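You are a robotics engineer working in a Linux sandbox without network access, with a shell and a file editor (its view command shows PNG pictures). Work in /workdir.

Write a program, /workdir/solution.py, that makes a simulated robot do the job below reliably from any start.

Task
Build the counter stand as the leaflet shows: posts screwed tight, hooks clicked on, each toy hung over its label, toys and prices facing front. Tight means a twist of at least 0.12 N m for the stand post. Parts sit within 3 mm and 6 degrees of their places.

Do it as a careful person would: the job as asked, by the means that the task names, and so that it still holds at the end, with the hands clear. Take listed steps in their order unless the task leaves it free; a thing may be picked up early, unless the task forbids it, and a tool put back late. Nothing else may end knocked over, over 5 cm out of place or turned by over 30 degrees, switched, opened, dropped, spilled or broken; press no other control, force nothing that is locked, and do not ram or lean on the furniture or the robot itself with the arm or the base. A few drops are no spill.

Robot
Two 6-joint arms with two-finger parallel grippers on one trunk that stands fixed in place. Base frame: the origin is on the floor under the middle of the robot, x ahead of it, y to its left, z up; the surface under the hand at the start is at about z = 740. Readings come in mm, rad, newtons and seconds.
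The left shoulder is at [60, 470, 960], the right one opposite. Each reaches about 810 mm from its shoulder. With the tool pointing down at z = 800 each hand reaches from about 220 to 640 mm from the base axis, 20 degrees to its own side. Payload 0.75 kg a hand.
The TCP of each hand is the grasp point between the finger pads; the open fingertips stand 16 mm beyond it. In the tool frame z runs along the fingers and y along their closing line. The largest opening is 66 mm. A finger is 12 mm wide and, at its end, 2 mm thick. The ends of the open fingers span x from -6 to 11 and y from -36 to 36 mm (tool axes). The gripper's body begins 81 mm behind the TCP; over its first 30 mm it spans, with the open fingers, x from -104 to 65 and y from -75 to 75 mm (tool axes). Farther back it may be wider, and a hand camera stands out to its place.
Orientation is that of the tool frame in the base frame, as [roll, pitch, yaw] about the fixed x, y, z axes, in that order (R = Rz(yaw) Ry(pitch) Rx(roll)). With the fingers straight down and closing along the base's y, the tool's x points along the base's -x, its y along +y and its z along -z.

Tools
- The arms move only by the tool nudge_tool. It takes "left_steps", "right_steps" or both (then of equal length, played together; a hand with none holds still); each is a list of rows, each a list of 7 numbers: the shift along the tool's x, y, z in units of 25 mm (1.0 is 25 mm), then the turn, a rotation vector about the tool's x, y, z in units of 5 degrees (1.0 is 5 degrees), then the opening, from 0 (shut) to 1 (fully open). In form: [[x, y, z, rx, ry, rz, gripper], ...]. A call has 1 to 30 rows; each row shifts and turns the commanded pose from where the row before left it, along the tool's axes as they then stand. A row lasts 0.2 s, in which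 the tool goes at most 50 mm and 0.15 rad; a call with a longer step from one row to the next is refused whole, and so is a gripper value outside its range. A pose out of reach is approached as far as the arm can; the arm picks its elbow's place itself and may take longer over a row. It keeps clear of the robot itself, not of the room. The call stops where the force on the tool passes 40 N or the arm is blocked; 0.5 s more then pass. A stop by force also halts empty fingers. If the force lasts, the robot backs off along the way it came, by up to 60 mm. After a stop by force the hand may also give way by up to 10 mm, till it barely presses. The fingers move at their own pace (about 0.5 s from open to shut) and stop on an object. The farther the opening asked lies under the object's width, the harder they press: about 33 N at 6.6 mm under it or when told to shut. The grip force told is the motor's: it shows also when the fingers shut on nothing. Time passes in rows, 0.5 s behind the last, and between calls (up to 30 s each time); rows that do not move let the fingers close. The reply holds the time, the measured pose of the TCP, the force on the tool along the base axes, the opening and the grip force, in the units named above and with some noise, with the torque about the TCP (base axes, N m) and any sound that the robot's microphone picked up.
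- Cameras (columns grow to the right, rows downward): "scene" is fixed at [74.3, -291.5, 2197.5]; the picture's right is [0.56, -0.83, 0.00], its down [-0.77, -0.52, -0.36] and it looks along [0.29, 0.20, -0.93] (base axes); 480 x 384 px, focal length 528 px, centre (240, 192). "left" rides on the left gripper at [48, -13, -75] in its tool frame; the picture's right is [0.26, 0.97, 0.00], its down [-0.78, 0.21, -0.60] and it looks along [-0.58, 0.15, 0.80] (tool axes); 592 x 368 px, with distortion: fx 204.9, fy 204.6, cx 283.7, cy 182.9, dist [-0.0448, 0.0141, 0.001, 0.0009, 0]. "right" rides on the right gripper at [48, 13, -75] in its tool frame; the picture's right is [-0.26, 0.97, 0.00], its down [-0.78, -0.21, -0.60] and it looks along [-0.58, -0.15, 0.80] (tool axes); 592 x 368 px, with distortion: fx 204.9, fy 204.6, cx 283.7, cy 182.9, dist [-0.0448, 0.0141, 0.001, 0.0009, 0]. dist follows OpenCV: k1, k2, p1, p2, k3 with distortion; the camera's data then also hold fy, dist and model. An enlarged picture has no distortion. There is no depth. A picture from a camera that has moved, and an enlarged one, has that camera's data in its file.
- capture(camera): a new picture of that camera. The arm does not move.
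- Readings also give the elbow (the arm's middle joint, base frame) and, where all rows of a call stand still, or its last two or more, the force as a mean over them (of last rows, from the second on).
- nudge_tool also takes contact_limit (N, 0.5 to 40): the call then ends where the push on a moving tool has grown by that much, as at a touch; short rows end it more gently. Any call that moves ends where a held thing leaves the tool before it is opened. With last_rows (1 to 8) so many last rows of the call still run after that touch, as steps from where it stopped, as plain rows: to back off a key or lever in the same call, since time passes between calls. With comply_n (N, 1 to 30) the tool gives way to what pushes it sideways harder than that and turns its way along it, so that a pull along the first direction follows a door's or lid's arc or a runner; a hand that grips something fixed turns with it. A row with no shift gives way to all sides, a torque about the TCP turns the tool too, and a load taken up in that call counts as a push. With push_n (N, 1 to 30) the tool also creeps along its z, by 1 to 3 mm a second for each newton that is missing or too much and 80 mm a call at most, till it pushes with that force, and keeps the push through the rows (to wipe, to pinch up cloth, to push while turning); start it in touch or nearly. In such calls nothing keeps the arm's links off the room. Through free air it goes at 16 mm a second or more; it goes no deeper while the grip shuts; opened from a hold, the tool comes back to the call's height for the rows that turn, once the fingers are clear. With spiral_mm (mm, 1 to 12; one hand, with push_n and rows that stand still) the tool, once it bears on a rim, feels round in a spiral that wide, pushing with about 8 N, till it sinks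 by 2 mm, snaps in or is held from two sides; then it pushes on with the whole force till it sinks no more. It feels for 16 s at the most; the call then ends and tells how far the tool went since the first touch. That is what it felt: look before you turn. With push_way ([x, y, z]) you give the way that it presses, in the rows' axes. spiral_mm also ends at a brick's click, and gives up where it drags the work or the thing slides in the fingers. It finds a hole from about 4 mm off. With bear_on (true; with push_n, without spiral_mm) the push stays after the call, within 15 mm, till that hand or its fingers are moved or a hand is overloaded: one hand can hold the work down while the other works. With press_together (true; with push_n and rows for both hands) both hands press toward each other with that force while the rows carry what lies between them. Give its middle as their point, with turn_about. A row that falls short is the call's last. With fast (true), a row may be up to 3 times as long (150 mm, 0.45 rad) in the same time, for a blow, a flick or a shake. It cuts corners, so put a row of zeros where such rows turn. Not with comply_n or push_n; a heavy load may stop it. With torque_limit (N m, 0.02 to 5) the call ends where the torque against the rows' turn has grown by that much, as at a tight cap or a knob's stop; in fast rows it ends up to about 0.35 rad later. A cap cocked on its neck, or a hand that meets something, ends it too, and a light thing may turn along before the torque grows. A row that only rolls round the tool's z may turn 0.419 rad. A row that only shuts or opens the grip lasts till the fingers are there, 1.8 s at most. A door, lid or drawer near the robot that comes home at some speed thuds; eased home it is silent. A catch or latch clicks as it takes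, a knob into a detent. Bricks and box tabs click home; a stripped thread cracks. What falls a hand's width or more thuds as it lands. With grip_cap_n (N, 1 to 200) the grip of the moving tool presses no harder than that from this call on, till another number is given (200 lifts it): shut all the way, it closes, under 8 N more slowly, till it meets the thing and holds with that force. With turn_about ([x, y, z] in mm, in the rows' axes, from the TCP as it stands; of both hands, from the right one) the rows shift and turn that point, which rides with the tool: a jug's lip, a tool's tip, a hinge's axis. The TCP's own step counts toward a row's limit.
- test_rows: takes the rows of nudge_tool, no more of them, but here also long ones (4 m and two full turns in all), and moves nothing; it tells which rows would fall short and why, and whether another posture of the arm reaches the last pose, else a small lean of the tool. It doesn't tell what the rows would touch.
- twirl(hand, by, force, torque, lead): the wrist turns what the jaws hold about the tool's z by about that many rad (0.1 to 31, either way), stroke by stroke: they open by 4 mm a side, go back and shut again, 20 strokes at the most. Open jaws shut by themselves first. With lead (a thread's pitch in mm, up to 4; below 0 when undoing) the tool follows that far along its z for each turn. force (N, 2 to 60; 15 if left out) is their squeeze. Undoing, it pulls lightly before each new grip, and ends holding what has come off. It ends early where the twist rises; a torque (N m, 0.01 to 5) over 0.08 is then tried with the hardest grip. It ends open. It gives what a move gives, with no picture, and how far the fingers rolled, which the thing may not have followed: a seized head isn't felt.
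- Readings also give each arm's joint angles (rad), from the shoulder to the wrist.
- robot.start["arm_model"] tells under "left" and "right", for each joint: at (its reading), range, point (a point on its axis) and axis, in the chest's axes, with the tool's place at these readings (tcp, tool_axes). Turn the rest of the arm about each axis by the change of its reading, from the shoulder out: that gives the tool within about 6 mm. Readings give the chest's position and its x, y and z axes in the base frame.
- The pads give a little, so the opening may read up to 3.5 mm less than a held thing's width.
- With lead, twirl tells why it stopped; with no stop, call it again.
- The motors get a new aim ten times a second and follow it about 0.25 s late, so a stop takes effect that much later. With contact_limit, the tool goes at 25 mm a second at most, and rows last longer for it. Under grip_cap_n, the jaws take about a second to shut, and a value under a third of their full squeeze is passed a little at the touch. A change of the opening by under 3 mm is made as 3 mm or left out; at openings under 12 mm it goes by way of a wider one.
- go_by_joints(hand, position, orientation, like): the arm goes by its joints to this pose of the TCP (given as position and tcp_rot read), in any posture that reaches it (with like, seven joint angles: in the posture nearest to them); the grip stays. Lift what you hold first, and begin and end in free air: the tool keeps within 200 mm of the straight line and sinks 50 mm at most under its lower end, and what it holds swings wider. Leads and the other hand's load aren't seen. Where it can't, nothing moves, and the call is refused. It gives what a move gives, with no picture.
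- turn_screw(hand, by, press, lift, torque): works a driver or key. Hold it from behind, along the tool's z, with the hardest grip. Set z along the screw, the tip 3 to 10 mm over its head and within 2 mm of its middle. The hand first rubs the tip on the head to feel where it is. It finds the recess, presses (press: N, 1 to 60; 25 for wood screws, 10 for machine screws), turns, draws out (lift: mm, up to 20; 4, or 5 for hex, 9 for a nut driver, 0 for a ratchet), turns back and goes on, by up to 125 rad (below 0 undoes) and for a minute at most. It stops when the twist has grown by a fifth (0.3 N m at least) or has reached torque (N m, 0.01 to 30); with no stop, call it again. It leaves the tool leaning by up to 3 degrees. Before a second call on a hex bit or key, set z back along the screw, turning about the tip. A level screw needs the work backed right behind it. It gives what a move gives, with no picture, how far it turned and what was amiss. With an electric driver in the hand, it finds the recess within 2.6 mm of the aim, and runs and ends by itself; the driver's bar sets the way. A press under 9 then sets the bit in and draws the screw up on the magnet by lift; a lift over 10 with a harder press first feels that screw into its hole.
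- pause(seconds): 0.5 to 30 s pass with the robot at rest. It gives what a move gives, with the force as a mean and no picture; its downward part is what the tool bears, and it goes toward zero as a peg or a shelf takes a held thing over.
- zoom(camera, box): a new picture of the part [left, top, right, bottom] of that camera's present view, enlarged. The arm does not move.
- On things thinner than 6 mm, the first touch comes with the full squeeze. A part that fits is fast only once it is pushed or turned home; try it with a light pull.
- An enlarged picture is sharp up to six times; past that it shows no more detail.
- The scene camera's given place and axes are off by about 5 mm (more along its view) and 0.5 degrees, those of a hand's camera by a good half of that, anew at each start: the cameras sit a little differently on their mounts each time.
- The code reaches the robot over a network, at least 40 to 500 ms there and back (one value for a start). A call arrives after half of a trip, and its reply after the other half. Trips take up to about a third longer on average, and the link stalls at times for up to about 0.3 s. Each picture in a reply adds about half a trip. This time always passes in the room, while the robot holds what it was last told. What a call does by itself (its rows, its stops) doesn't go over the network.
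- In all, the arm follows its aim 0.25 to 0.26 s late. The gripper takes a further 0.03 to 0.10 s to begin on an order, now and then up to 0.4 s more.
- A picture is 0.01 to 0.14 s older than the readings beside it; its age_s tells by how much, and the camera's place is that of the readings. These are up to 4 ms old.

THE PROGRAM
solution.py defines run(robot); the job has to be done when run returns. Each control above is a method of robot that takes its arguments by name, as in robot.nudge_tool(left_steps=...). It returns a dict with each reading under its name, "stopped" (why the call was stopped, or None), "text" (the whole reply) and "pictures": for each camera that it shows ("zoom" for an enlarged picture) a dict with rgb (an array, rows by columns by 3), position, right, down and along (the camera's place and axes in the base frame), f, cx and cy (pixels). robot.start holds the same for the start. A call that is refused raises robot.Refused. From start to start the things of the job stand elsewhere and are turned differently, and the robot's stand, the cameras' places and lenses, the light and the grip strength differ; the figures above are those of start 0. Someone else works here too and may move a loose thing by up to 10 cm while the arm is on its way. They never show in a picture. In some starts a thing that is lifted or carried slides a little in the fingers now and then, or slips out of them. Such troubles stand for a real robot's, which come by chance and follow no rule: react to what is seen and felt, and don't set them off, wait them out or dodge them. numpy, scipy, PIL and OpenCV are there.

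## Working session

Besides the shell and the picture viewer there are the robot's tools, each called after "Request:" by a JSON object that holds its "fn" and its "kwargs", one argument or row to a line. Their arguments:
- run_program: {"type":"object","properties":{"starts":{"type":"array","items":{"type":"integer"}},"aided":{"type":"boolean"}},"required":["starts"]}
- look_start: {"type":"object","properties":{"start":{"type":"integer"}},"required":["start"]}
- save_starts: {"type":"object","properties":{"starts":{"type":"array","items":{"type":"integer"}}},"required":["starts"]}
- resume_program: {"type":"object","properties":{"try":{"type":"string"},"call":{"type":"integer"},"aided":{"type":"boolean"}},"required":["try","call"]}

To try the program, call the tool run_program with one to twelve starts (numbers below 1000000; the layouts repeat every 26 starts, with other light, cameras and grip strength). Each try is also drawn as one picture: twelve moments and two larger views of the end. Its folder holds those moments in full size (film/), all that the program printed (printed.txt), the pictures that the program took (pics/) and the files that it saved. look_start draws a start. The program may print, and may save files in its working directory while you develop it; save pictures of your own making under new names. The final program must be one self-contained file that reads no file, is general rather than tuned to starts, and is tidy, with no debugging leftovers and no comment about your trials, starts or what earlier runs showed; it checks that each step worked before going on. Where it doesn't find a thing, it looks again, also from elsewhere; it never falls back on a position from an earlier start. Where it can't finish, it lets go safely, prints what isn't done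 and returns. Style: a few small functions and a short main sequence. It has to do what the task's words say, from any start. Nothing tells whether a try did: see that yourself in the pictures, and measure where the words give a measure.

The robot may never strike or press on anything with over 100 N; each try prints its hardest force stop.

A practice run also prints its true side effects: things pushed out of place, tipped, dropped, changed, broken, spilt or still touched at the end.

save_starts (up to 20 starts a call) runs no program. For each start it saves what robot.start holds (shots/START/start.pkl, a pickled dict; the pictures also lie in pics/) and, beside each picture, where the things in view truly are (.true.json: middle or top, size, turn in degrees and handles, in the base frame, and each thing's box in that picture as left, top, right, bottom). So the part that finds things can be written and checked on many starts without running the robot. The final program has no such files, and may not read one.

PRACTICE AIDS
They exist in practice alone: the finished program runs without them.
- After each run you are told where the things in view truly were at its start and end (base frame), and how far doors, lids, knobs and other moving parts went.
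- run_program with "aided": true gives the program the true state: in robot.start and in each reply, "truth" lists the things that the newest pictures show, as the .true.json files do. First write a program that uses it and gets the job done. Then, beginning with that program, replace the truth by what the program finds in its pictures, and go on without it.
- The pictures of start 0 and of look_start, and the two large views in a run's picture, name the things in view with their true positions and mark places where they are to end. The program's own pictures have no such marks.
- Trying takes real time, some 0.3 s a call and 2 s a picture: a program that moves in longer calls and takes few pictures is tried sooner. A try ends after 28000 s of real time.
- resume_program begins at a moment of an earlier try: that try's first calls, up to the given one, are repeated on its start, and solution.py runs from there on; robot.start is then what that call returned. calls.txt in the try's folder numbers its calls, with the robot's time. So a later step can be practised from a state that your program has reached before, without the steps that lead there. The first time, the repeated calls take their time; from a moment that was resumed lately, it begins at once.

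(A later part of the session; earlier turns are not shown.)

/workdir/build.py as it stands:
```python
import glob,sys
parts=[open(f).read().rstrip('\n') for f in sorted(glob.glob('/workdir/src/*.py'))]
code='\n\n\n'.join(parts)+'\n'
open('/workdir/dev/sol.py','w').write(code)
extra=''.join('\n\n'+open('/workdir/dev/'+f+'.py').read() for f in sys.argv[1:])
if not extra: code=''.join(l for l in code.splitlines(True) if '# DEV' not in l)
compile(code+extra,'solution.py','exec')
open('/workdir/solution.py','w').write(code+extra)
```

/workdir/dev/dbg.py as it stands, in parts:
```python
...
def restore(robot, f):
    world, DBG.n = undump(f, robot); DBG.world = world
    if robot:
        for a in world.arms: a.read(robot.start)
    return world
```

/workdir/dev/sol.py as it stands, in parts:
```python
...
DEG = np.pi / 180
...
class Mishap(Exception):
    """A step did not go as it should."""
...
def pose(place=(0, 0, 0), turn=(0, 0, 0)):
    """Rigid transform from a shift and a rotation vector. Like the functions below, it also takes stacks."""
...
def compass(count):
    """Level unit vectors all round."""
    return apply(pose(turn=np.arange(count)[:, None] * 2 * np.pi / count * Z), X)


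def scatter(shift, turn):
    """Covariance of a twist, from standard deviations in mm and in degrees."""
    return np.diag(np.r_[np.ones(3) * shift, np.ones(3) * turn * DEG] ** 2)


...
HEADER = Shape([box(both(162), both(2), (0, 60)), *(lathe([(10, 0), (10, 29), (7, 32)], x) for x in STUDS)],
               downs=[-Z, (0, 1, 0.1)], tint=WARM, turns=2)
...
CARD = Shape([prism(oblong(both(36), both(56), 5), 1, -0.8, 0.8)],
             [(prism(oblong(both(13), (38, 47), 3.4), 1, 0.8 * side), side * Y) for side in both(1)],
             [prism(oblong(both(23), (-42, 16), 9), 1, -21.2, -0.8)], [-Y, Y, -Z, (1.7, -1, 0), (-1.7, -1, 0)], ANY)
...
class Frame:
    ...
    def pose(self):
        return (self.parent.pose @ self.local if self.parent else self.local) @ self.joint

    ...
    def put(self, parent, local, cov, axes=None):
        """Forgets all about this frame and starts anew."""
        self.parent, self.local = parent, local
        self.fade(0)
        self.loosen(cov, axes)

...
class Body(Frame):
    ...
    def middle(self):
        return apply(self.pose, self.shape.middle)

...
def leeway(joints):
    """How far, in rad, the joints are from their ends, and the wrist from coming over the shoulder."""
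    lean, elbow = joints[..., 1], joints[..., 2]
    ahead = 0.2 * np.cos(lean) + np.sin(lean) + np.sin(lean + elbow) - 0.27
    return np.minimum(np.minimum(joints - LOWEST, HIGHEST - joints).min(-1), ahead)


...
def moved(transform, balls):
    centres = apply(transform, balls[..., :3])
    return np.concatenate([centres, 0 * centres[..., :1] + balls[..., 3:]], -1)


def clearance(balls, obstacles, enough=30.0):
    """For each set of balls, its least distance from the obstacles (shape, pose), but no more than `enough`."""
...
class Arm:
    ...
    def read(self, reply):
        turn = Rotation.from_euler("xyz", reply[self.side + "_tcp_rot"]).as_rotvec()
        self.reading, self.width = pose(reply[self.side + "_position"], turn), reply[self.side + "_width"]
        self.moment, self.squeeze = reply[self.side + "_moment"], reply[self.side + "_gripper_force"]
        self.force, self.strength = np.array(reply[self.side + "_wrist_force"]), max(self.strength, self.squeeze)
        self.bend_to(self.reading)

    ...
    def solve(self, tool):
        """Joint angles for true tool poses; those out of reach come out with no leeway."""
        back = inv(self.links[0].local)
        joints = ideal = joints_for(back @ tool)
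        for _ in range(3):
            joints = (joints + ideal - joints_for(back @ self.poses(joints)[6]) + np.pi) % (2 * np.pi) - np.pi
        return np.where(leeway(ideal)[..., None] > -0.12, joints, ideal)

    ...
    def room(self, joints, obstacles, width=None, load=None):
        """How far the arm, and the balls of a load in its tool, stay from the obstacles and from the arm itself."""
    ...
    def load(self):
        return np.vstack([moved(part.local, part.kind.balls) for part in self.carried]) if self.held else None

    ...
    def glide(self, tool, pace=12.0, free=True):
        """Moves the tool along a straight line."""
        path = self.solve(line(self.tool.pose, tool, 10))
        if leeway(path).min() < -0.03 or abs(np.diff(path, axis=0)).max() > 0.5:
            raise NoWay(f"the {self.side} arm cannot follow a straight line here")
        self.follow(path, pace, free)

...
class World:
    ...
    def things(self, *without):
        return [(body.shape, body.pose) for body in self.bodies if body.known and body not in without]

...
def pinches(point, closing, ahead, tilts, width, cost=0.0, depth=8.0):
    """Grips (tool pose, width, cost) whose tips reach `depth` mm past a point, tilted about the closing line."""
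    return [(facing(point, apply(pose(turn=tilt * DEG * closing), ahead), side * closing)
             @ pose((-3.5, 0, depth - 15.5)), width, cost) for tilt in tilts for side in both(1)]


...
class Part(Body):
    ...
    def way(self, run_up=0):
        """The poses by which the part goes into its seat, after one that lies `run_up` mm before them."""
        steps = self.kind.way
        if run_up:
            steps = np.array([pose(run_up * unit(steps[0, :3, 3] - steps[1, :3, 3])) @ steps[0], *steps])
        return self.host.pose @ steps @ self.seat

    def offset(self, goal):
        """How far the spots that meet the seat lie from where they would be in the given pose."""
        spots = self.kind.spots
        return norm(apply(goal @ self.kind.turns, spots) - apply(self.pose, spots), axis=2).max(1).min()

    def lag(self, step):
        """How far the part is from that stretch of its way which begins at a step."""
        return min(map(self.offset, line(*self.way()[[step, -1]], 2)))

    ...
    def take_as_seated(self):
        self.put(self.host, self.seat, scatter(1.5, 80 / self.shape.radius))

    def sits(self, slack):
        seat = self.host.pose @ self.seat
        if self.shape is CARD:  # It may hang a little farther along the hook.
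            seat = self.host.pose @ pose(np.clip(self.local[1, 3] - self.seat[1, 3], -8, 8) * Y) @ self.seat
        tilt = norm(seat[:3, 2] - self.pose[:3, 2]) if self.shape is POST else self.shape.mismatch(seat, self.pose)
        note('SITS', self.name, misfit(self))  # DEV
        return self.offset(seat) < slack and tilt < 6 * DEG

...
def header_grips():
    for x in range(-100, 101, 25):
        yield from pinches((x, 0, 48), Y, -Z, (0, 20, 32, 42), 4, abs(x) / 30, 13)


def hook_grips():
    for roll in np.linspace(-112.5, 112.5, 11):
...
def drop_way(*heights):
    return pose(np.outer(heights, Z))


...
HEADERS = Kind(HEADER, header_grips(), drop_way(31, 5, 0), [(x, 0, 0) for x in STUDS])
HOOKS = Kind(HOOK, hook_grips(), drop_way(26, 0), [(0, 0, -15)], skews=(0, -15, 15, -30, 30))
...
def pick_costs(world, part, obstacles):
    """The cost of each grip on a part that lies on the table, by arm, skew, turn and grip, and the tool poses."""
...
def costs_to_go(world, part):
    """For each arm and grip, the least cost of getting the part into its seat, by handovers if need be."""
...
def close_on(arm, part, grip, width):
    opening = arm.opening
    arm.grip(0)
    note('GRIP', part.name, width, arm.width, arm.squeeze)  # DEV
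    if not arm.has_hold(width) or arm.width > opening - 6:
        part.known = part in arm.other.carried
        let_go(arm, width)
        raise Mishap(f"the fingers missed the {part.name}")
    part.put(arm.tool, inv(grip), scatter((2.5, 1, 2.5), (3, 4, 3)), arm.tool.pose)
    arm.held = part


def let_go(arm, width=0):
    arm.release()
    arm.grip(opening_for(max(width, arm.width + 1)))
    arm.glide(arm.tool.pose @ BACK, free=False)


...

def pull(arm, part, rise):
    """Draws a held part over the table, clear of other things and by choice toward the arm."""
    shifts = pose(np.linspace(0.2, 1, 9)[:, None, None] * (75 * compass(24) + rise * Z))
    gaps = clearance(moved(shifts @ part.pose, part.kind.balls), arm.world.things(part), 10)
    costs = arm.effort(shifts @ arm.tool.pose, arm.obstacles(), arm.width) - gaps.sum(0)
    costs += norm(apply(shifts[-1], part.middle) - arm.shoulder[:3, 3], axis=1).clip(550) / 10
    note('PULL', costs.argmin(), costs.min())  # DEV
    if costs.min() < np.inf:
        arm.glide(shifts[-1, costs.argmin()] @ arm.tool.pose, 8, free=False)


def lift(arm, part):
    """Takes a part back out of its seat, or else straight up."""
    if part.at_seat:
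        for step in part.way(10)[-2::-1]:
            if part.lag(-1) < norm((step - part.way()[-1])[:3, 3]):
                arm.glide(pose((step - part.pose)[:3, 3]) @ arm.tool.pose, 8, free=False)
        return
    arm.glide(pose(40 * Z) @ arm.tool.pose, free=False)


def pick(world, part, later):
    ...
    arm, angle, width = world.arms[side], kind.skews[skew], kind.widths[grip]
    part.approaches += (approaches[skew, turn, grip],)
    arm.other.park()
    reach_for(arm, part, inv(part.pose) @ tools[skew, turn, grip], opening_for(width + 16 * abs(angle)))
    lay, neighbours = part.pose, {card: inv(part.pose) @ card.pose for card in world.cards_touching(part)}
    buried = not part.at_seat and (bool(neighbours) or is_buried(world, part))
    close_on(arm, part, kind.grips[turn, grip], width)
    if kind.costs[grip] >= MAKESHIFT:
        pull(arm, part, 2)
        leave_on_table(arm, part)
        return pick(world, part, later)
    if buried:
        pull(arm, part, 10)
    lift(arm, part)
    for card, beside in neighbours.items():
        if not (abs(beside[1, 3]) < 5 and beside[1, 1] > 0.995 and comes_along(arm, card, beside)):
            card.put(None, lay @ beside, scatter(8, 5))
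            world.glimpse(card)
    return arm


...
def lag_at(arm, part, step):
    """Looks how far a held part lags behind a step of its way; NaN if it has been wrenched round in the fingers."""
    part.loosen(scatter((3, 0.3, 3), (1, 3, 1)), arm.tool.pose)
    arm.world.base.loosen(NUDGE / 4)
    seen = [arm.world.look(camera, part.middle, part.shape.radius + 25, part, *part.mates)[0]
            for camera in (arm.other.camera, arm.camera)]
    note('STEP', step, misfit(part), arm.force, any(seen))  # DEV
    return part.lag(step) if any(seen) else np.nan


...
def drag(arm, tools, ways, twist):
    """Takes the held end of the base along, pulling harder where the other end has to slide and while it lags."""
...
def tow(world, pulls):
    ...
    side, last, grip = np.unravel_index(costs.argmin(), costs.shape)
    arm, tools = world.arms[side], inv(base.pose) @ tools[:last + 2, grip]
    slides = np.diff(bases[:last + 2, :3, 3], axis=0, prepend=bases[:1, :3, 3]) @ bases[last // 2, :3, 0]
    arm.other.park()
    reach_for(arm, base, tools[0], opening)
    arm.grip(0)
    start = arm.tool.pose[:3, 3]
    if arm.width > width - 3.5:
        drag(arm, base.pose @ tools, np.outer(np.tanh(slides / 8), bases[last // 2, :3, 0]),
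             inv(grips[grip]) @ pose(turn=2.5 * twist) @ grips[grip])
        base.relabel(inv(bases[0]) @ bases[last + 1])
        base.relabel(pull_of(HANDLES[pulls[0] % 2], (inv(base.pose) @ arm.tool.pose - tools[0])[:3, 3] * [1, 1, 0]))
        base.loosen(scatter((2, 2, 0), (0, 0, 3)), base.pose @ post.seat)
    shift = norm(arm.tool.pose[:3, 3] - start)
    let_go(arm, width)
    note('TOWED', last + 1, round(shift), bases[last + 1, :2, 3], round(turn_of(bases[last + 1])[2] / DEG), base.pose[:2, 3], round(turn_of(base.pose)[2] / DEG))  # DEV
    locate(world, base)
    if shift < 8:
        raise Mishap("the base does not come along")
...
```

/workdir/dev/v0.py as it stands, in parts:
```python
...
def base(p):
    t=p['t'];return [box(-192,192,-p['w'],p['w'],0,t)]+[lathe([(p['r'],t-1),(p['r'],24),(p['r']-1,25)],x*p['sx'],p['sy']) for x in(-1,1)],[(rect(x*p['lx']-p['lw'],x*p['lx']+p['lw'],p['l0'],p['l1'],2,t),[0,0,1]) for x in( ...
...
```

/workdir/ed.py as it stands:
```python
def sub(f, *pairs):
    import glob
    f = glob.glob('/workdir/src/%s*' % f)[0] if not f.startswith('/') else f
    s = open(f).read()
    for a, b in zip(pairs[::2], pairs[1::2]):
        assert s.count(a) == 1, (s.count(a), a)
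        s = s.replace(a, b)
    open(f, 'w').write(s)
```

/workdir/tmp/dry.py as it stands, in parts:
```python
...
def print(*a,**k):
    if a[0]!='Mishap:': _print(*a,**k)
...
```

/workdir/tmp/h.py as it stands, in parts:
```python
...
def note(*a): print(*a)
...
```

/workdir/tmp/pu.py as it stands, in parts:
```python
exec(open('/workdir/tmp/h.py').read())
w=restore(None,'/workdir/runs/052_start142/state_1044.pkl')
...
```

```bash
cd /workdir && for f in $(grep -l "does not click" runs/05[25]_*/log.txt); do echo $f; grep -h -B30 -A32 "does not click" $f | grep -v "^\S* \S* \S*   *fit" | cut -c1-190; done
```

```text
runs/052_start144/log.txt
[769 1704s c102]     move l 2 2.2s tcp [523.6  92.9 937.4] miss [-1.7 -0.8 -2.1] dq [-3.6  0.9  4.5  2.5 -1.9 -2.7] F [ 0.9 -1.3 -0.9] w 0.0
[770 1705s c102]     move l 2 1.7s tcp [526.1  93.8 940.1] miss [0.8 0.  0.6] dq [-1.1  0.3 -2.2  7.2 -0.6 -2.6] F [ 0.   0.  -0.1] w 0.0
[771 1707s c102]     move l 2 2.0s tcp [526.8  92.9 935.7] miss [ 1.5 -0.9  4.2] dq [-0.1 -3.8 -4.6  2.  -2.5  0.5] F [ 0.4 -0.9  4.6] w 0.0
[772 1710s c102]     move l 8 2.2s tcp [523.8  95.6 936.2] miss [-1.5  1.9  4.7] dq [  1.6 -12.2   4.9  -2.2   8.    2.1] F [-3.9  2.9  0.8] w 0.0
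[772 1710s c102] PUSH 17 [-3.9  2.9  0.8] False
[773 1712s c102]     move l 5 2.3s tcp [524.2  92.8 969.7] miss [-1.  -1.  -3.8] dq [-2.2  4.5  3.5 -0.8 -3.  -1. ] F [ 3.3 -1.6  0.3] w 0.0
[774 1714s c102]     move l 4 2.2s tcp [527.   93.8 944.7] miss [ 1.7 -0.   1.2] dq [ 1.   3.4 -9.6  3.   4.4  1.1] F [ 1.9 -0.3  0.4] w 0.0
[776 1716s c102]     move l 2 2.4s tcp [523.4  93.6 937.8] miss [-1.8 -0.3 -1.6] dq [-2.7  1.9 -0.2  1.4  6.8 -5.5] F [-1.8  1.1 -1. ] w 0.0
[777 1718s c102]     move l 2 1.7s tcp [526.6  94.8 938.9] miss [ 1.4  1.  -0.6] dq [ 2.2  1.5 -0.4  1.9 -2.3 -0.6] F [-0.4 -0.1 -1.4] w 0.0
[778 1720s c102]     move l 2 1.8s tcp [524.3  93.3 938.2] miss [-1.  -0.5 -1.3] dq [-1.1  1.8 -0.  -2.2  2.4 -0.3] F [-2.4  0.8 -0.2] w 0.0
[779 1722s c102]     move l 2 1.8s tcp [525.7  92.8 939.1] miss [ 0.5 -1.1 -0.3] dq [-0.8  1.4 -0.2 -0.4 -5.6  1.6] F [ 3.  -2.3  1.1] w 0.0
[780 1724s c102]     move l 2 1.9s tcp [526.   93.2 935.6] miss [ 0.7 -0.6  4.2] dq [-0.3 -7.8  2.9  0.9 -8.  -2.1] F [ 0.2 -0.3  4. ] w 0.0
[781 1726s c102]     move l 8 2.4s tcp [525.3  94.2 937.2] miss [0.  0.3 5.7] dq [-0.9 -8.5 -3.4  5.4  6.8 -5.6] F [-4.1  2.6 -0.2] w 0.0
[781 1726s c102] PUSH 22 [-4.1  2.6 -0.2] False
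[782 1728s c102]     move l 5 2.4s tcp [526.2  92.1 971.3] miss [ 1.1 -1.8 -2.1] dq [-1.   8.8 -8.  -0.9 -1.3 -2.2] F [ 3.6 -3.1  1. ] w 0.0
[783 1731s c102]     move l 4 2.2s tcp [525.3  93.7 942.6] miss [ 0.1 -0.2 -0.8] dq [-0.3  2.6 -2.4  0.5  1.6 -2.7] F [ 1.8 -1.6  0.3] w 0.0
[785 1733s c102]     move l 2 2.2s tcp [526.   92.9 940.8] miss [ 0.8 -1.   1.4] dq [-0.5  0.8 -4.6  0.2 -0.9 -5.2] F [ 2.5 -2.9  0.8] w 0.0
[786 1734s c102]     move l 2 1.7s tcp [525.   94.4 937.4] miss [-0.2  0.6 -2. ] dq [-0.2 -0.   6.7  2.4 -6.  -2. ] F [ 3.4 -3.1  0. ] w 0.0
[787 1736s c102]     move l 2 1.8s tcp [524.2  94.9 937.2] miss [-1.   1.1 -2.2] dq [-0.1  0.1  5.6  2.   0.5 -1.8] F [ 0.2  0.4 -1. ] w 0.0
[788 1738s c102]     move l 2 1.8s tcp [525.   93.8 939.3] miss [-0.2 -0.  -0.2] dq [-0.6 -0.8  2.   1.1 -1.8 -2.5] F [ 0.2 -0.7 -0.6] w 0.0
[789 1740s c102]     move l 2 1.9s tcp [525.4  93.4 936.4] miss [ 0.2 -0.4  5. ] dq [ 0.4 -7.5 -1.9 -2.5  1.6  1. ] F [-0.6  0.8  3.1] w 0.0
[790 1743s c102]     move l 8 2.6s tcp [523.5  95.7 938. ] miss [-1.7  1.9  6.6] dq [ -0.4 -14.1   1.8   4.2  13.5  -4. ] F [-3.7  3.7 -0.1] w 0.0
[790 1743s c102] PUSH 27 [-3.7  3.7 -0.1] False
[791 1745s c102]     move l 5 2.3s tcp [525.6  93.4 974. ] miss [ 0.5 -0.4  0.7] dq [-1.3  1.1 -3.6  4.3  0.4 -6. ] F [ 2.4 -1.5  0.4] w 0.0
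[791 1745s c102] MISHAP the hook does not click on [0.0, 16.8]
[794 1755s c102]     move l 2 8.8s tcp [  38.1  247.1 1122.5] miss [-2.5 -2.6  2.6] dq [ -3.3   5.9 -13.1  -7.3  -0.6   0.8] F [-0.4  0.8 -2.1] w 12.9
[798 1755s c103] CHECKPOINT 798
[798 1755s c103] INSTALL hook 4 1
[799 1762s c103]     move l 2 7.5s tcp [417.5  51.6 995.8] miss [-0.5 -0.7  1.8] dq [ -0.1   7.4 -22.1  -1.7  12.1  15.2] F [ 1.3 -4.2  1.4] w 12.9
[801 1764s c103] SITS hook ([[0.5, 0.7, 1.5]], [1.1, -2.9, -0.3])
[803 1771s c103]     move l 3 5.0s tcp [524.   95.4 971.5] miss [-1.7  1.1 -1.7] dq [-0.4 -4.9 13.   0.2 -4.4 -7.2] F [ 1.  -1.2 -0.6] w 0.0
[804 1773s c103]     move l 4 2.2s tcp [524.3  95.5 944.6] miss [-1.6  1.7  1.4] dq [ -0.3 -10.8  14.    3.   -4.7  -5.6] F [ 2.4 -1.1  0.7] w 0.0
[805 1775s c103]     move l 2 1.7s tcp [524.1  95.3 943.4] miss [-1.8  1.4  0.3] dq [-0.  -4.8  5.4  0.6  6.  -4.2] F [-3.5  3.3 -0.4] w 0.0
[807 1777s c103]     move l 2 2.4s tcp [524.5  95.3 939.2] miss [-0.5  1.4 -0.1] dq [ 0.7 -3.1  5.   2.3  0.6 -1.6] F [-1.1  1.2  0.3] w 0.0
[808 1779s c103]     move l 2 1.7s tcp [524.5  94.  939.5] miss [-0.5  0.2  0.1] dq [ 0.1 -4.   7.3 -1.9 -6.4  3.6] F [-0.3  1.1  0.4] w 0.0
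[809 1781s c103]     move l 2 2.1s tcp [525.6  93.2 936.2] miss [ 0.6 -0.6  4.9] dq [ 0.5 -7.1 -1.5 -2.7 -1.3  2.1] F [-0.7  2.1  3. ] w 0.0
[810 1783s c103]   TEXT ['heard: snap']
[810 1783s c103]     move l 8 2.1s tcp [524.6  95.5 935.8] miss [-0.4  1.6  4.5] dq [  1.7 -10.    2.7   0.7   5.3   1.5] F [ 0.2 -0.1 -0.7] w 0.0
[810 1783s c103] PUSH 17 [ 0.2 -0.1 -0.7] True
[811 1785s c103]     move l 5 2.4s tcp [524.3  93.2 972.4] miss [-0.6 -0.7 -0.8] dq [-3.  -1.5  6.   4.5 -7.  -5.7] F [ 1.3 -0.4  0.4] w 0.0
[811 1785s c103] CHECKPOINT 811
[811 1785s c103] INSTALL hook 5 0
[811 1785s c103] PICK hook 1 0 0 116 3.8 282 [  7.16 -29.96  18.96] [-0.66  0.34 -0.66]
[813 1794s c103]     move l 2 9.0s tcp [  37.3  245.9 1122.2] miss [-2.9 -3.9  2.3] dq [ -3.    8.2 -13.9  -8.8  -5.1  -0.4] F [ 0.2  0.7 -1.3] w 0.0
[814 1801s c103]     move r 2 6.6s tcp [ 535.9 -363.6  823.7] miss [-0.8  3.  -2.7] dq [ 6.3  6.9 -1.1  2.7 -0.8  2.2] F [-1.2  0.5 -0.9] w 16.8
[815 1803s c103]     move r 2 1.7s tcp [ 537.  -364.4  826.5] miss [ 0.3  2.2 -0. ] dq [ 2.3  3.8 -1.8  9.2  5.4 -4.8] F [ 0.4  0.7 -1.4] w 16.8
[817 1805s c103]     move r 4 2.6s tcp [ 547.9 -345.2  807.9] miss [-0.1  3.2 -0.6] dq [ 5.8  3.9 -3.2  2.4  2.2  3.2] F [ 0.8 -0.1 -0.9] w 16.8
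[818 1807s c103]     move r 2 1.7s tcp [ 548.2 -347.3  807.8] miss [ 0.2  1.1 -0.7] dq [ 2.5  2.6 -2.1  0.4 -0.7  5.2] F [-0.2  0.8 -0.9] w 16.8
runs/055_start146/log.txt
[683 1612s c89]     move l 2 2.0s tcp [594.   99.  942.1] miss [ 0.1 -0.8  0.8] dq [-0.2  2.7 -8.3 -3.8  6.6  1.6] F [ 0.   0.2 -0.2] w 0.0
[685 1615s c89]     move l 2 2.5s tcp [593.3 100.5 935.5] miss [-0.7  0.4 -1.7] dq [-0.6  1.1  1.6  1.3  2.7  2.6] F [-2.7  1.9 -1.2] w 0.0
[686 1617s c89]     move l 2 2.0s tcp [594.1  99.1 939.2] miss [ 0.2 -1.   2. ] dq [-0.2 -0.5 -4.6 -3.6  1.5  3.6] F [0.3 0.8 0.5] w 0.0
[687 1618s c89]     move l 2 1.9s tcp [593.5 100.5 935.9] miss [-0.5  0.4 -1.3] dq [-0.   0.9  1.1  0.1  2.4 -0.1] F [-3.7  2.7 -1.1] w 0.0
[688 1620s c89]     move l 2 2.0s tcp [595.6  98.6 935. ] miss [ 1.6 -1.5  5.8] dq [-0.4 -3.9 -6.6  0.7 -4.5  2.5] F [-0.8  0.4  3. ] w 0.0
[689 1623s c89]     move l 8 2.8s tcp [594.9  99.8 935.8] miss [ 1.  -0.3  6.6] dq [ -0.5  -3.6 -13.5   3.4  12.2   5.9] F [-5.1  4.   1. ] w 0.0
[689 1623s c89] PUSH 17 [-5.1  4.   1. ] False
[690 1626s c89]     move l 5 2.3s tcp [594.5  99.1 967.9] miss [ 0.4 -1.  -3.3] dq [-0.5  9.3 -7.7 -1.7  3.2  3.5] F [-4.3  3.  -0.8] w 0.0
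[691 1628s c89]     move l 4 2.3s tcp [595.6  99.5 941.2] miss [ 1.6 -0.6 -0. ] dq [-0.2  5.8 -9.4  4.   1.  -0.4] F [1.  0.  0.5] w 0.0
[693 1630s c89]     move l 2 2.4s tcp [593.4  98.1 935.5] miss [-0.6 -2.  -1.8] dq [-1.4  4.1 -1.8 -7.  -2.8  4.4] F [ 3.2 -2.3  0.5] w 0.0
[694 1632s c89]     move l 2 2.0s tcp [593.1  99.5 935.6] miss [-0.9 -0.6 -1.7] dq [-0.2 -0.6  6.4 -5.4 -6.   1.5] F [-0.4 -0.4 -0.6] w 0.0
[695 1634s c89]     move l 2 1.8s tcp [593.6 100.1 936.4] miss [-0.4 -0.  -0.8] dq [ 0.   0.2  1.7 -1.9 -0.4 -0.4] F [ 0.4 -0.2  0.1] w 0.0
[696 1636s c89]     move l 2 2.0s tcp [595.6 100.1 934.5] miss [ 1.6 -0.   5.3] dq [-0.  -7.   0.8  7.7 -7.9 -2.7] F [-1.9  0.   2.7] w 0.0
[697 1639s c89]     move l 8 3.1s tcp [593.9 102.3 936.3] miss [-0.1  2.1  7. ] dq [  1.6 -17.2  11.7   5.   -4.7   2.2] F [ 0.8 -0.8  1.4] w 0.0
[697 1639s c89] PUSH 22 [ 0.8 -0.8  1.4] False
[698 1642s c89]     move l 5 2.3s tcp [593.9 101.2 969.5] miss [-0.2  1.  -1.7] dq [ 1.   3.1 -3.  -0.3  7.8  1.8] F [-2.1  0.9 -1.2] w 0.0
[699 1644s c89]     move l 4 2.3s tcp [595.4 100.6 943.7] miss [1.4 0.4 2.6] dq [  1.2   2.2 -12.1   1.4   9.    0.1] F [-0.5  0.2 -0.3] w 0.0
[700 1646s c89]     move l 2 1.9s tcp [594.6  99.3 940.6] miss [ 0.6 -0.8 -0.7] dq [ 0.7  2.3 -0.9 -5.  -5.1  4.3] F [ 4.5 -4.   0.6] w 0.0
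[702 1648s c90]     move l 2 2.6s tcp [593.8 101.5 935.9] miss [-0.2  1.3 -1.3] dq [ 0.1 -0.2  3.2  5.7  2.  -1. ] F [-1.4  0.5 -0.8] w 0.0
[703 1650s c90]     move l 2 1.9s tcp [594.  100.  938.2] miss [-0.  -0.2  1. ] dq [ 0.5 -0.7 -2.  -3.6  2.   6.6] F [-0.5  0.2 -1. ] w 0.0
[704 1652s c90]     move l 2 2.1s tcp [594.9 100.4 935.5] miss [0.8 0.2 6.3] dq [ 0.4 -7.3 -4.7  2.6  3.9  2.4] F [-0.3  0.6  0.6] w 0.0
[705 1655s c90]     move l 8 2.9s tcp [593.5 102.3 935.3] miss [-0.6  2.1  6.1] dq [  1.6 -15.8  10.9   2.5  -1.4   1.1] F [-5.6  5.5 -0.8] w 0.0
[705 1655s c90] PUSH 27 [-5.6  5.5 -0.8] False
[706 1658s c90]     move l 5 2.5s tcp [594.2 101.4 970.1] miss [ 0.2  1.1 -1.1] dq [ 1.2  1.6 -1.1  0.6  4.1  1.2] F [-2.6  2.  -1.8] w 0.0
[706 1658s c90] MISHAP the hook does not click on [0.0, 66.0]
[709 1668s c90]     move l 2 8.8s tcp [  43.8  252.2 1118.4] miss [ 3.8  2.7 -1.4] dq [ 9.3 -9.8 12.2  8.  -1.7  3.7] F [ 1.   1.5 -1.6] w 12.9
[713 1668s c90] CHECKPOINT 713
[713 1668s c90] INSTALL hook 4 1
[714 1676s c90]     move l 2 7.6s tcp [475.7  45.2 996.8] miss [-1.1 -2.6  2.7] dq [ -4.1  -7.7   7.2   2.9 -11.9  -4. ] F [ 0.8 -1.9 -0.3] w 12.9
[716 1678s c90] SITS hook ([[0.6, 0.9, 1.2]], [1.8, -1.0, -0.3])
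[718 1686s c90]     move l 3 5.5s tcp [598.1 102.3 969.7] miss [-0.6 -1.  -0.7] dq [ -2.1   4.6  -7.8   2.8   6.5 -11.2] F [-4.3  3.2 -1.4] w 0.0
[719 1688s c90]     move l 4 2.3s tcp [597.4 102.2 939. ] miss [-1.4 -0.9 -1.4] dq [-1.2  2.5 -1.3 -2.8  5.3  1.4] F [-4.3  2.4 -0.5] w 0.0
[721 1691s c90]     move l 2 2.7s tcp [598.5 102.3 935.6] miss [-0.3 -0.7 -0.4] dq [-0.9 -2.7  8.1 -3.8 -8.5 -1.6] F [ 4.4 -1.9  1.3] w 0.0
[722 1693s c90]     move l 2 2.1s tcp [600.1 101.8 935.2] miss [ 1.3 -1.2  7.1] dq [-0.2 -8.1 -2.8 -4.1 -5.5 -2.5] F [-1.   1.3  4.4] w 0.0
[723 1695s c90]   TEXT ['heard: snap']
[723 1695s c90]     move l 8 2.5s tcp [600.8 102.6 935.3] miss [ 2.  -0.5  7.2] dq [ 1.2 -5.6 -8.6 -2.  -0.4 -2.9] F [ 0.4 -0.7  1.9] w 0.0
[723 1695s c90] PUSH 17 [ 0.4 -0.7  1.9] True
[724 1698s c90]     move l 5 2.4s tcp [598.  103.1 962.6] miss [-0.8  0.1 -7.3] dq [-1.5  6.2  8.6  3.6 -3.5 -4.7] F [-3.5  1.8 -2.3] w 0.0
[724 1698s c90] CHECKPOINT 724
[724 1698s c90] INSTALL hook 5 0
[724 1698s c91] PICK hook 1 2 0 102 7.9 212 [  3.65 -33.43  20.6 ] [-0.29  0.64 -0.71]
[726 1707s c91]     move l 2 9.0s tcp [  41.4  250.6 1118.8] miss [ 1.2  0.8 -0.8] dq [ 0.  -4.5  6.2  5.7 -3.5  1.8] F [-0.5  0.9 -1.5] w 0.0
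[728 1715s c91]     move r 2 6.7s tcp [ 578.4 -369.1  826.5] miss [-0.6 -4.  -0.7] dq [ -9.3  -1.1  10.   18.4  -0.3 -28.2] F [ 0.6  0.1 -0.1] w 20.1
[729 1716s c91]     move r 2 1.8s tcp [ 577.1 -366.6  825.6] miss [-1.9 -1.6 -1.6] dq [ -3.4  -0.8   8.3   4.4  -0.8 -15.5] F [-0.9 -0.3 -1. ] w 20.1
[731 1719s c91]     move r 4 2.9s tcp [ 588.4 -350.4  808. ] miss [ 0.  -2.5 -1.4] dq [ -4.2   1.5   2.1   2.   -2.2 -11.8] F [-0.1 -0.8 -1.7] w 20.1
[732 1721s c91]     move r 2 1.9s tcp [ 589.7 -349.3  811.6] miss [ 1.3 -1.4  2.3] dq [ -1.8  -5.1   1.9   4.7  -4.1 -11.2] F [1.2 0.3 0.2] w 20.1
[733 1723s c91]     move r 2 1.8s tcp [ 588.5 -347.   810.4] miss [0.1 0.9 1. ] dq [ 1.8 -2.3  1.2  2.8 -1.1 -4.5] F [1.1 1.1 0.3] w 20.1
```

```bash
cd /workdir && cat > tmp/e58.py <<'E'
from ed import sub
sub('80','''def pull(arm, part, rise):
    """Draws a held part over the table, clear of other things and by choice toward the arm."""
    shifts = pose(np.linspace(0.2, 1, 9)[:, None, None] * (75 * compass(24) + rise * Z))
    gaps = clearance(moved(shifts @ part.pose, part.kind.balls), arm.world.things(part), 10)
''','''def pull(arm, part, lay, rise):
    """Draws a held part over the table from where it lay, clear of other things and by choice toward the arm."""
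    shifts = pose(np.linspace(0.2, 1, 9)[:, None, None] * (75 * compass(24) + rise * Z))
    gaps = clearance(moved(shifts @ lay, part.kind.balls), arm.world.things(part), 10)
''',
'''def lift(arm, part):
    """Takes a part back out of its seat, or else straight up."""
    if part.at_seat:
        for step in part.way(10)[-2::-1]:
            if part.lag(-1) < norm((step - part.way()[-1])[:3, 3]):
                arm.glide(pose((step - part.pose)[:3, 3]) @ arm.tool.pose, 8, free=False)
        return
    arm.glide(pose(40 * Z) @ arm.tool.pose, free=False)
''','''def lift(arm):
    """Takes the held part straight up till it hangs clear of other things, as far as there is room."""
    tools, obstacles = drop_way(40, 60, 80, 100, 120) @ arm.tool.pose, arm.obstacles()
    able = np.cumprod((leeway(joints := arm.solve(tools)) > 0) & (arm.room(joints, obstacles) > 1))
    gaps = clearance(moved(tools, arm.load()), obstacles, 10.0) - tools[:, 2, 3] / 20
    note('LIFT', able, gaps + tools[:, 2, 3] / 20)  # DEV
    arm.glide(tools[np.where(able, gaps, -np.inf).argmax()], free=False)


def back_out(arm, part):
    """Takes a part back out of its seat. One that sticks is left in, so that it cannot pull the stand over."""
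    start = arm.tool.pose
    for step in part.way(10)[-2::-1]:
        if part.lag(-1) < norm((step - part.way()[-1])[:3, 3]):
            arm.glide(pose((step - part.pose)[:3, 3]) @ arm.tool.pose, 8, free=False)
            if norm((step - part.pose)[:3, 3]) > 15:
                arm.glide(start, 8, free=False)
                part.take_as_seated()
                let_go(arm)
                raise Mishap(f"the {part.name} sticks in its seat")
''',
'pull(arm, part, 2)','pull(arm, part, lay, 2)',
'''        pull(arm, part, 10)
    lift(arm, part)
''','''        pull(arm, part, lay, 10)
    if part.at_seat:
        back_out(arm, part)
    else:
        lift(arm)
''',
'''        lift(arm, part)
        return False''','''        back_out(arm, part)
        return False''',
'arm.width > opening - 6','arm.width > opening - 4',
'''    """Looks how far a held part lags behind a step of its way; NaN if it has been wrenched round in the fingers."""''',
'''    """Looks how far a held part lags behind a step of its way; NaN for a hook that has been wrenched out of sight."""''',
'return part.lag(step) if any(seen) else np.nan','return part.lag(step) if any(seen) or part.kind is not HOOKS else np.nan')
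sub('70','''        yield from pinches((x, 0, 48), Y, -Z, (0, 20, 32, 42), 4, abs(x) / 30, 13)
''','''        yield from pinches((x, 0, 48), Y, -Z, (0, 20, 32, 42), 4, abs(x) / 30, 13)
    for x in (-25, 0, 25):
        yield from pinches((x, 0, 30), Z, Y, (-35, 0, 35), 60, 6, 5)
''',
'return self.offset(seat) < slack and tilt < 6 * DEG','return self.offset(seat) < slack and tilt < (5 if self.shape is CARD else 6) * DEG')
sub('87','''        drag(arm, base.pose @ tools, np.outer(np.tanh(slides / 8), bases[last // 2, :3, 0]),
             inv(grips[grip]) @ pose(turn=2.5 * twist) @ grips[grip])
''','''        with contextlib.suppress(Mishap):  # If the arm is stopped, the base has still come as far as the hand.
            drag(arm, base.pose @ tools, np.outer(np.tanh(slides / 8), bases[last // 2, :3, 0]),
                 inv(grips[grip]) @ pose(turn=2.5 * twist) @ grips[grip])
''')
E
PYTHONPATH=. python tmp/e58.py && python build.py dbg x e1 && cat tmp/h.py && ls runs/055_start146/state* && cat runs/057_start161/printed.txt && ./pm 057_start161 1660-1715
```

```text
import sys; sys.path.insert(0,'/workdir')
exec(open('/workdir/dev/sol.py').read()); exec(open('/workdir/dev/dbg.py').read()); exec(open('/workdir/dev/x.py').read())
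import glob
def note(*a): print(*a)
def sheet(ims, cols, name):
    h=max(i.shape[0] for i in ims); w=max(i.shape[1] for i in ims); rows=-(-len(ims)//cols)
    S=np.zeros((rows*h,cols*w,3),'u1')
    for k,i in enumerate(ims): S[k//cols*h:k//cols*h+i.shape[0],k%cols*w:k%cols*w+i.shape[1]]=i if i.ndim==3 else i[...,None]
    cv2.imwrite(name,S)
def topdown(w, extra=(), k=0.5):
    im=np.full((int(750*k),int(1400*k),3),255,'u1')
    def dr(shape,T,col):
        E=apply(T,np.vstack(shape.ends)); U=(np.c_[760-E[:,1],930-E[:,0]]*k).round().astype(int).reshape(-1,2,2)
        cv2.polylines(im,list(U),False,col,1,cv2.LINE_AA)
    for s,T in extra: dr(s,T,(0,180,0))
    for b in w.bodies:
        if b.known: dr(b.shape,b.pose,(0,0,200) if b is w.base else (0,0,0))
    return cv2.rectangle(im,(0,0),im.shape[1::-1],(200,0,0))
runs/055_start146/state_1020.pkl
runs/055_start146/state_1105.pkl
runs/055_start146/state_1164.pkl
runs/055_start146/state_1216.pkl
runs/055_start146/state_1261.pkl
runs/055_start146/state_1310.pkl
runs/055_start146/state_1355.pkl
runs/055_start146/state_175.pkl
runs/055_start146/state_315.pkl
runs/055_start146/state_476.pkl
runs/055_start146/state_549.pkl
runs/055_start146/state_620.pkl
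runs/055_start146/state_713.pkl
runs/055_start146/state_724.pkl
runs/055_start146/state_770.pkl
runs/055_start146/state_785.pkl
runs/055_start146/state_846.pkl
runs/055_start146/state_894.pkl
runs/055_start146/state_964.pkl
runs/055_start146/state_seen.pkl
Mishap: the toy card is not where it was
Mishap: stopped in row 14 (left hand): the held thing left the tool; the commanded pose is now the measured one
Mishap: the header does not sit in its seat
Mishap: no hand gets at the header
Mishap: no hand gets at the header
Mishap: no hand gets at the header
Mishap: no hand gets at the header
Mishap: no hand gets at the header
Mishap: the price holder does not sit in its seat
Not done: header
```

```bash
cd /workdir && cat > tmp/hf.py <<'E'
exec(open('/workdir/tmp/h.py').read())
import time
print(HEADERS.widths, HEADERS.grips.shape)
w=restore(None,'/workdir/runs/055_start146/state_1355.pkl')
h=w.parts[-1]; print(h.pose.round(1), w.base.pose[:3,3], [p.done for p in w.parts])
later=costs_to_go(w,h); print(later[:,-18:].round(1))
rng=np.random.default_rng(0)
for k in range(25):
    P=pose((rng.uniform(250,700),rng.uniform(-300,400),w.base.pose[2,3]),rng.uniform(0,6.28)*Z)@HEADER.rests[1]
    if clearance(moved(P,HEADERS.balls),w.obstacles(h)[1:])<0: continue
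    h.put(None,P,scatter(1,1))
    c,tools=pick_costs(w,h,w.obstacles()); t=c+later[:,None,None]
    print(h.middle.round(), round(np.arctan2(P[1,0],P[0,0])/DEG), c.min().round(1), t.min().round(1), np.isfinite(t).sum())
E
python tmp/hf.py
```

```text
[ 4  4  4  4  4  4  4  4  4  4  4  4  4  4  4  4  4  4  4  4  4  4  4  4  4  4  4  4  4  4  4  4  4  4  4  4  4  4  4  4  4  4  4  4  4  4  4  4  4  4  4  4  4  4  4  4  4  4 60 60 60 60 60 60 60 60 60 60 60 60 60 60 60
 60 60 60] (2, 76, 4, 4)
[[ -0.1  -1.   -0.  337.5]
 [  1.   -0.1   0.   47. ]
 [ -0.   -0.    1.  740.6]
 [  0.    0.    0.    1. ]] [521.59  64.71 739.98] [True, True, True, True, True, True, True, True, True, True, True, True, True, True, True, False]
[[12.7 12.7 13.1 13.1 14.4 14.4 13.6 13.6 13.9 13.9 13.6 13.6 14.4 14.4 13.1 13.1 12.7 12.7]
 [ 8.2  8.2  8.2  8.2  8.9  8.9  8.2  8.2  8.2  8.2  8.2  8.2  8.9  8.9  8.2  8.2  8.2  8.2]]
[288. 283. 750.] 103 9.6 22.7 6
```

View /workdir/tmp/m.png

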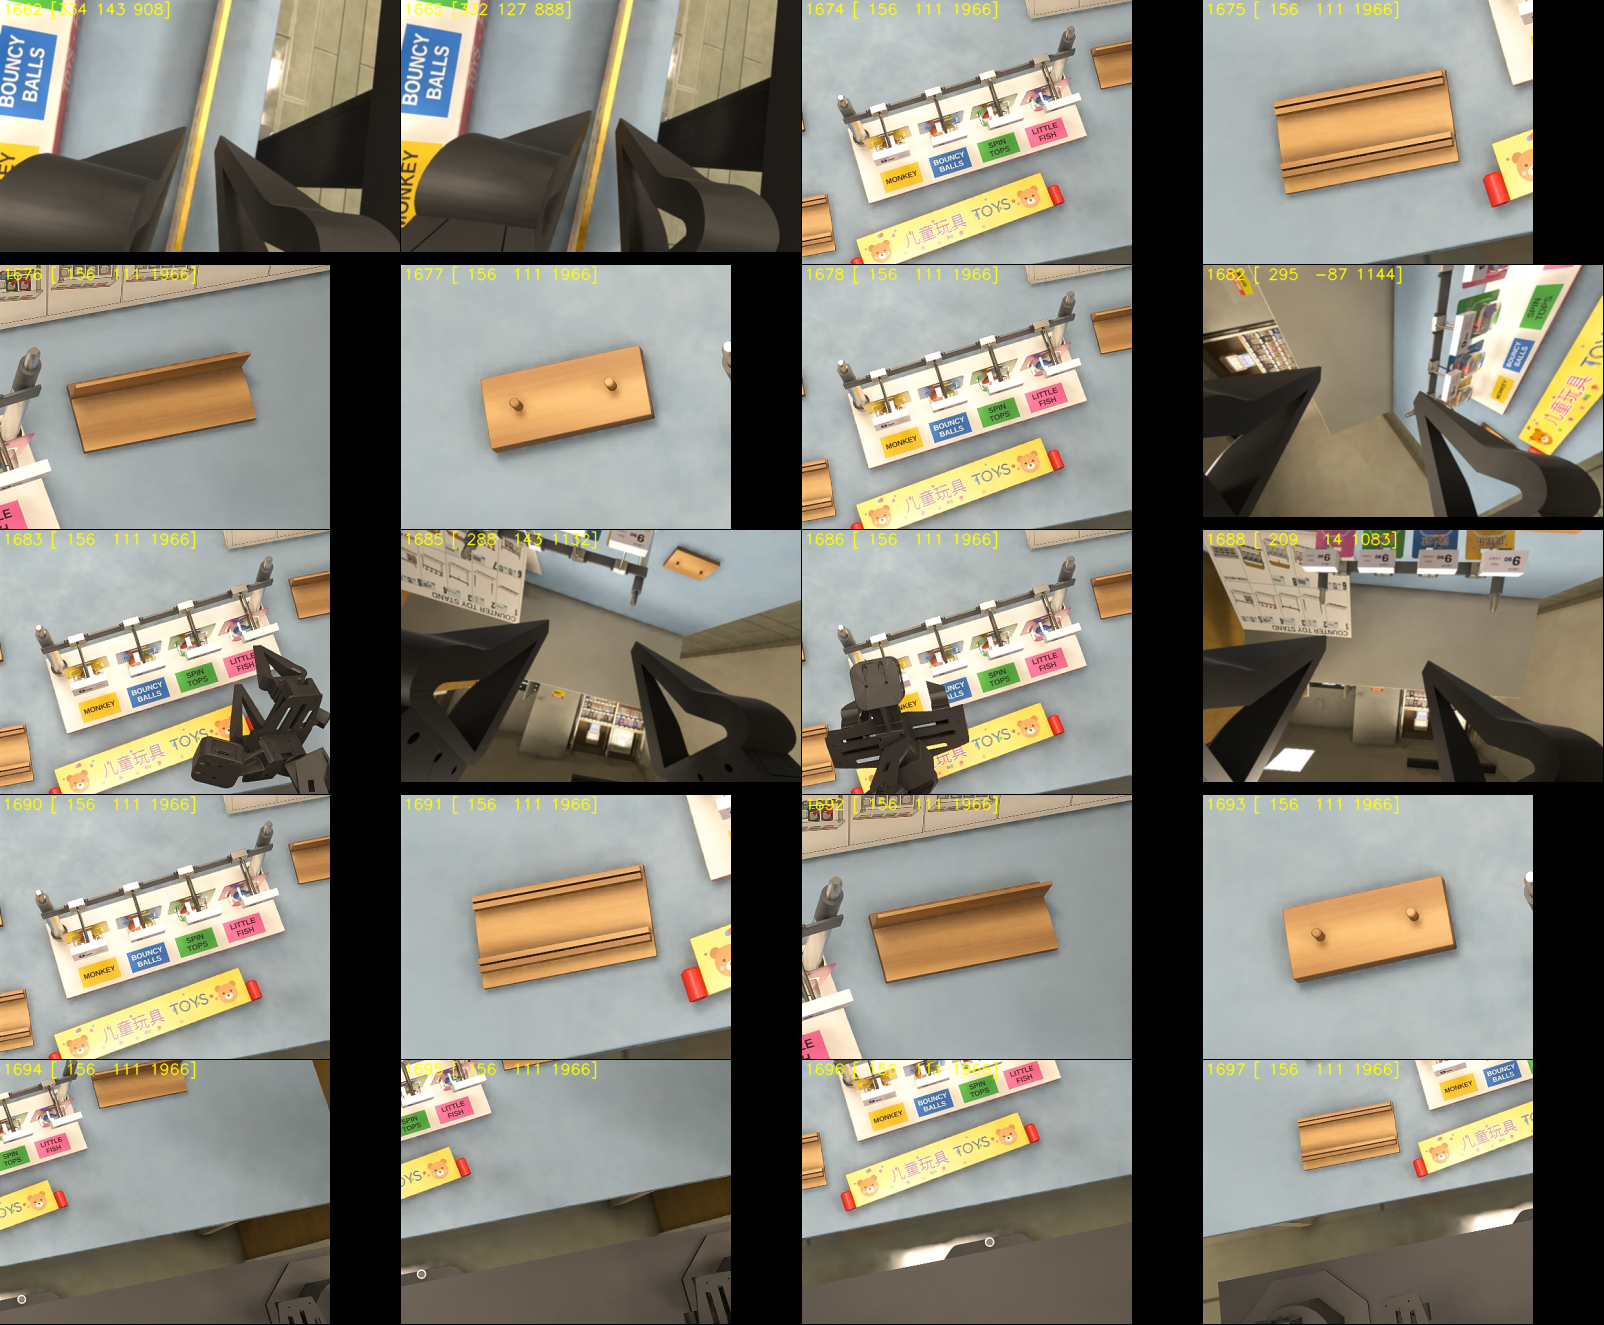

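```bash
cd /workdir && sed -i 's/range(25)/range(400)/' tmp/hf.py && python tmp/hf.py | tail -n +9; grep -n "" runs/057_start161/calls.txt | sed -n '1610,1720p' | awk '{printf "%s %s %s | ", $1,$2,$4}'; ls runs/057_start161/pics | awk -F_ '{print $1}' | sort -nu | awk '$1>1655 && $1<1760' | tr '\n' ' '
```

```text
[288. 283. 750.] 103 9.6 22.7 6
[677.  22. 750.] 92 inf inf 0
[ 389. -111.  750.] 130 9.1 17.4 6
[698. -79. 750.] -115 inf inf 0
[283.  50. 750.] 87 9.1 17.8 12
[292. 105. 750.] -110 9.1 22.1 6
[688.  53. 750.] 91 inf inf 0
[307. 208. 750.] -80 9.1 22.1 6
[318. 113. 750.] 70 9.1 22.2 6
[311. -81. 750.] 77 9.1 17.3 9
[655. -61. 750.] -95 inf inf 0
[ 293. -297.  750.] -64 9.3 17.6 6
[339. 145. 750.] 103 9.1 22.2 6
[284.  86. 750.] -112 9.1 18.7 7
[280. 241. 750.] 115 9.3 22.4 2
[429. -94. 750.] -81 17.5 25.7 9
[ 410. -144.  750.] -79 9.2 17.4 6
[288. 107. 750.] 84 9.1 19.3 8
[ 333. -131.  750.] 83 9.1 17.3 6
[ 421. -129.  750.] -75 9.3 17.5 3
[263. 166. 750.] -101 9.0 22.1 6
[ 317. -239.  750.] 85 9.5 17.7 6
[306. 131. 750.] -83 9.0 22.1 6
[ 423. -178.  750.] 94 9.1 17.3 6
[265. 391. 750.] 114 10.4 23.5 1
[306. 294. 750.] -88 9.2 22.3 6
[ 358. -111.  750.] -45 9.2 17.4 6
[ 455. -268.  750.] 111 9.2 17.4 6
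[288.  14. 750.] -76 9.2 17.7 12
[ 292. -131.  750.] 109 9.2 17.5 6
[323. -94. 750.] 64 9.1 17.3 4
[283. 178. 750.] 107 9.2 22.2 5
[ 421. -291.  750.] 117 9.4 17.7 6
[ 335. -237.  750.] -61 9.1 17.3 6
[ 455. -223.  750.] -74 9.2 17.4 6
[ 371. -149.  750.] 125 9.2 17.4 6
[677. -81. 750.] 92 inf inf 0
[ 308. -119.  750.] 132 9.2 17.5 6
[327.  46. 750.] -52 9.2 19.6 4
[371. -42. 750.] 124 9.3 17.5 7
1610:1610 3248.1 zoom | 1611:1611 3252.6 nudge_tool | 1612:1612 3252.8 zoom | 1613:1613 3253.3 zoom | 1614:1614 3256.2 nudge_tool | 1615:1615 3256.5 zoom | 1616:1616 3262.1 nudge_tool | 1617:1617 3262.3 zoom | 1618:1618 3262.7 zoom | 1619:1619 3263.2 zoom | 1620:1620 3263.6 zoom | 1621:1621 3264.0 zoom | 1622:1622 3264.4 zoom | 1623:1623 3264.9 zoom | 1624:1624 3265.2 zoom | 1625:1625 3265.6 zoom | 1626:1626 3266.1 zoom | 1627:1627 3266.4 zoom | 1628:1628 3266.8 zoom | 1629:1629 3267.1 zoom | 1630:1630 3267.5 zoom | 1631:1631 3267.8 zoom | 1632:1632 3268.2 zoom | 1633:1633 3268.6 zoom | 1634:1634 3269.0 zoom | 1635:1635 3269.4 zoom | 1636:1636 3277.4 nudge_tool | 1637:1637 3277.6 zoom | 1638:1638 3282.4 nudge_tool | 1639:1639 3282.6 zoom | 1640:1640 3286.8 nudge_tool | 1641:1641 3290.5 nudge_tool | 1642:1642 3290.7 zoom | 1643:1643 3291.2 zoom | 1644:1644 3291.6 zoom | 1645:1645 3292.1 zoom | 1646:1646 3292.6 zoom | 1647:1647 3293.0 zoom | 1648:1648 3293.5 zoom | 1649:1649 3293.9 zoom | 1650:1650 3294.4 zoom | 1651:1651 3294.9 zoom | 1652:1652 3295.3 zoom | 1653:1653 3295.8 zoom | 1654:1654 3296.3 zoom | 1655:1655 3296.8 zoom | 1656:1656 3297.2 zoom | 1657:1657 3297.6 zoom | 1658:1658 3298.1 zoom | 1659:1659 3298.5 zoom | 1660:1660 3299.0 zoom | 1661:1661 3299.4 zoom | 1662:1662 3299.9 zoom | 1663:1663 3304.7 nudge_tool | 1664:1664 3305.8 nudge_tool | 1665:1665 3306.1 zoom | 1666:1666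 3306.8 zoom | 1667:1667 3307.3 zoom | 1668:1668 3308.0 zoom | 1669:1669 3313.1 nudge_tool | 1670:1670 3313.4 zoom | 1671:1671 3318.4 nudge_tool | 1672:1672 3318.7 zoom | 1673:1673 3319.3 zoom | 1674:1674 3319.8 zoom | 1675:1675 3320.6 zoom | 1676:1676 3321.1 zoom | 1677:1677 3321.6 zoom | 1678:1678 3322.0 zoom | 1679:1679 3327.2 nudge_tool | 1680:1680 3327.5 zoom | 1681:1681 3331.7 nudge_tool | 1682:1682 3331.9 zoom | 1683:1683 3332.4 zoom | 1684:1684 3336.3 nudge_tool | 1685:1685 3336.6 zoom | 1686:1686 3337.2 zoom | 1687:1687 3340.5 nudge_tool | 1688:1688 3340.7 zoom | 1689:1689 3345.5 nudge_tool | 1690:1690 3345.8 zoom | 1691:1691 3346.2 zoom | 1692:1692 3346.6 zoom | 1693:1693 3347.1 zoom | 1694:1694 3348.7 nudge_tool | 1695:1695 3352.9 nudge_tool | 1696:1696 3357.0 nudge_tool | 1697:1697 3358.8 nudge_tool | 1698:1698 3360.5 nudge_tool | 1699:1699 3362.3 nudge_tool | 1700:1700 3362.5 zoom | 1701:1701 3365.0 nudge_tool | 1702:1702 3365.2 zoom | 1703:1703 3367.4 nudge_tool | 1704:1704 3368.6 nudge_tool | 1705:1705 3370.8 nudge_tool | 1706:1706 3372.7 nudge_tool | 1707:1707 3374.9 nudge_tool | 1708:1708 3379.7 nudge_tool | 1709:1709 3379.9 zoom | 1710:1710 3380.4 zoom | 1711:1711 3380.8 zoom | 1712:1712 3381.3 zoom | 1713:1713 3381.8 zoom | 1714:1714 3384.1 nudge_tool | 1715:1715 3385.8 nudge_tool | 1716:1716 3386.1 zoom | 1717:1717 3386.5 zoom | 1718:1718 3386.9 zoom | 1719:1719 3388.9 nudge_tool | 1720:1720 3390.6 nudge_tool | 1658 1662 1665 1674 1675 1676 1677 1678 1682 1683 1685 1686 1688 1690 1691 1692 1693 1694 1695 1696 1697 1698 1699 1700 1701 1702 1703 1704 1705 1706 1707 1708 1710 1712 1715 1716 1717 1718 1719 1720 1721 1722 1723 1724 1725 1726 1727 1728 1729 1730 1731 1732 1733 1734 1735 1738 1739 1740 1741 1743 1745 1746 1747 1748 1749 1750 1751 1753 1755 1756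 1758 1759 
```

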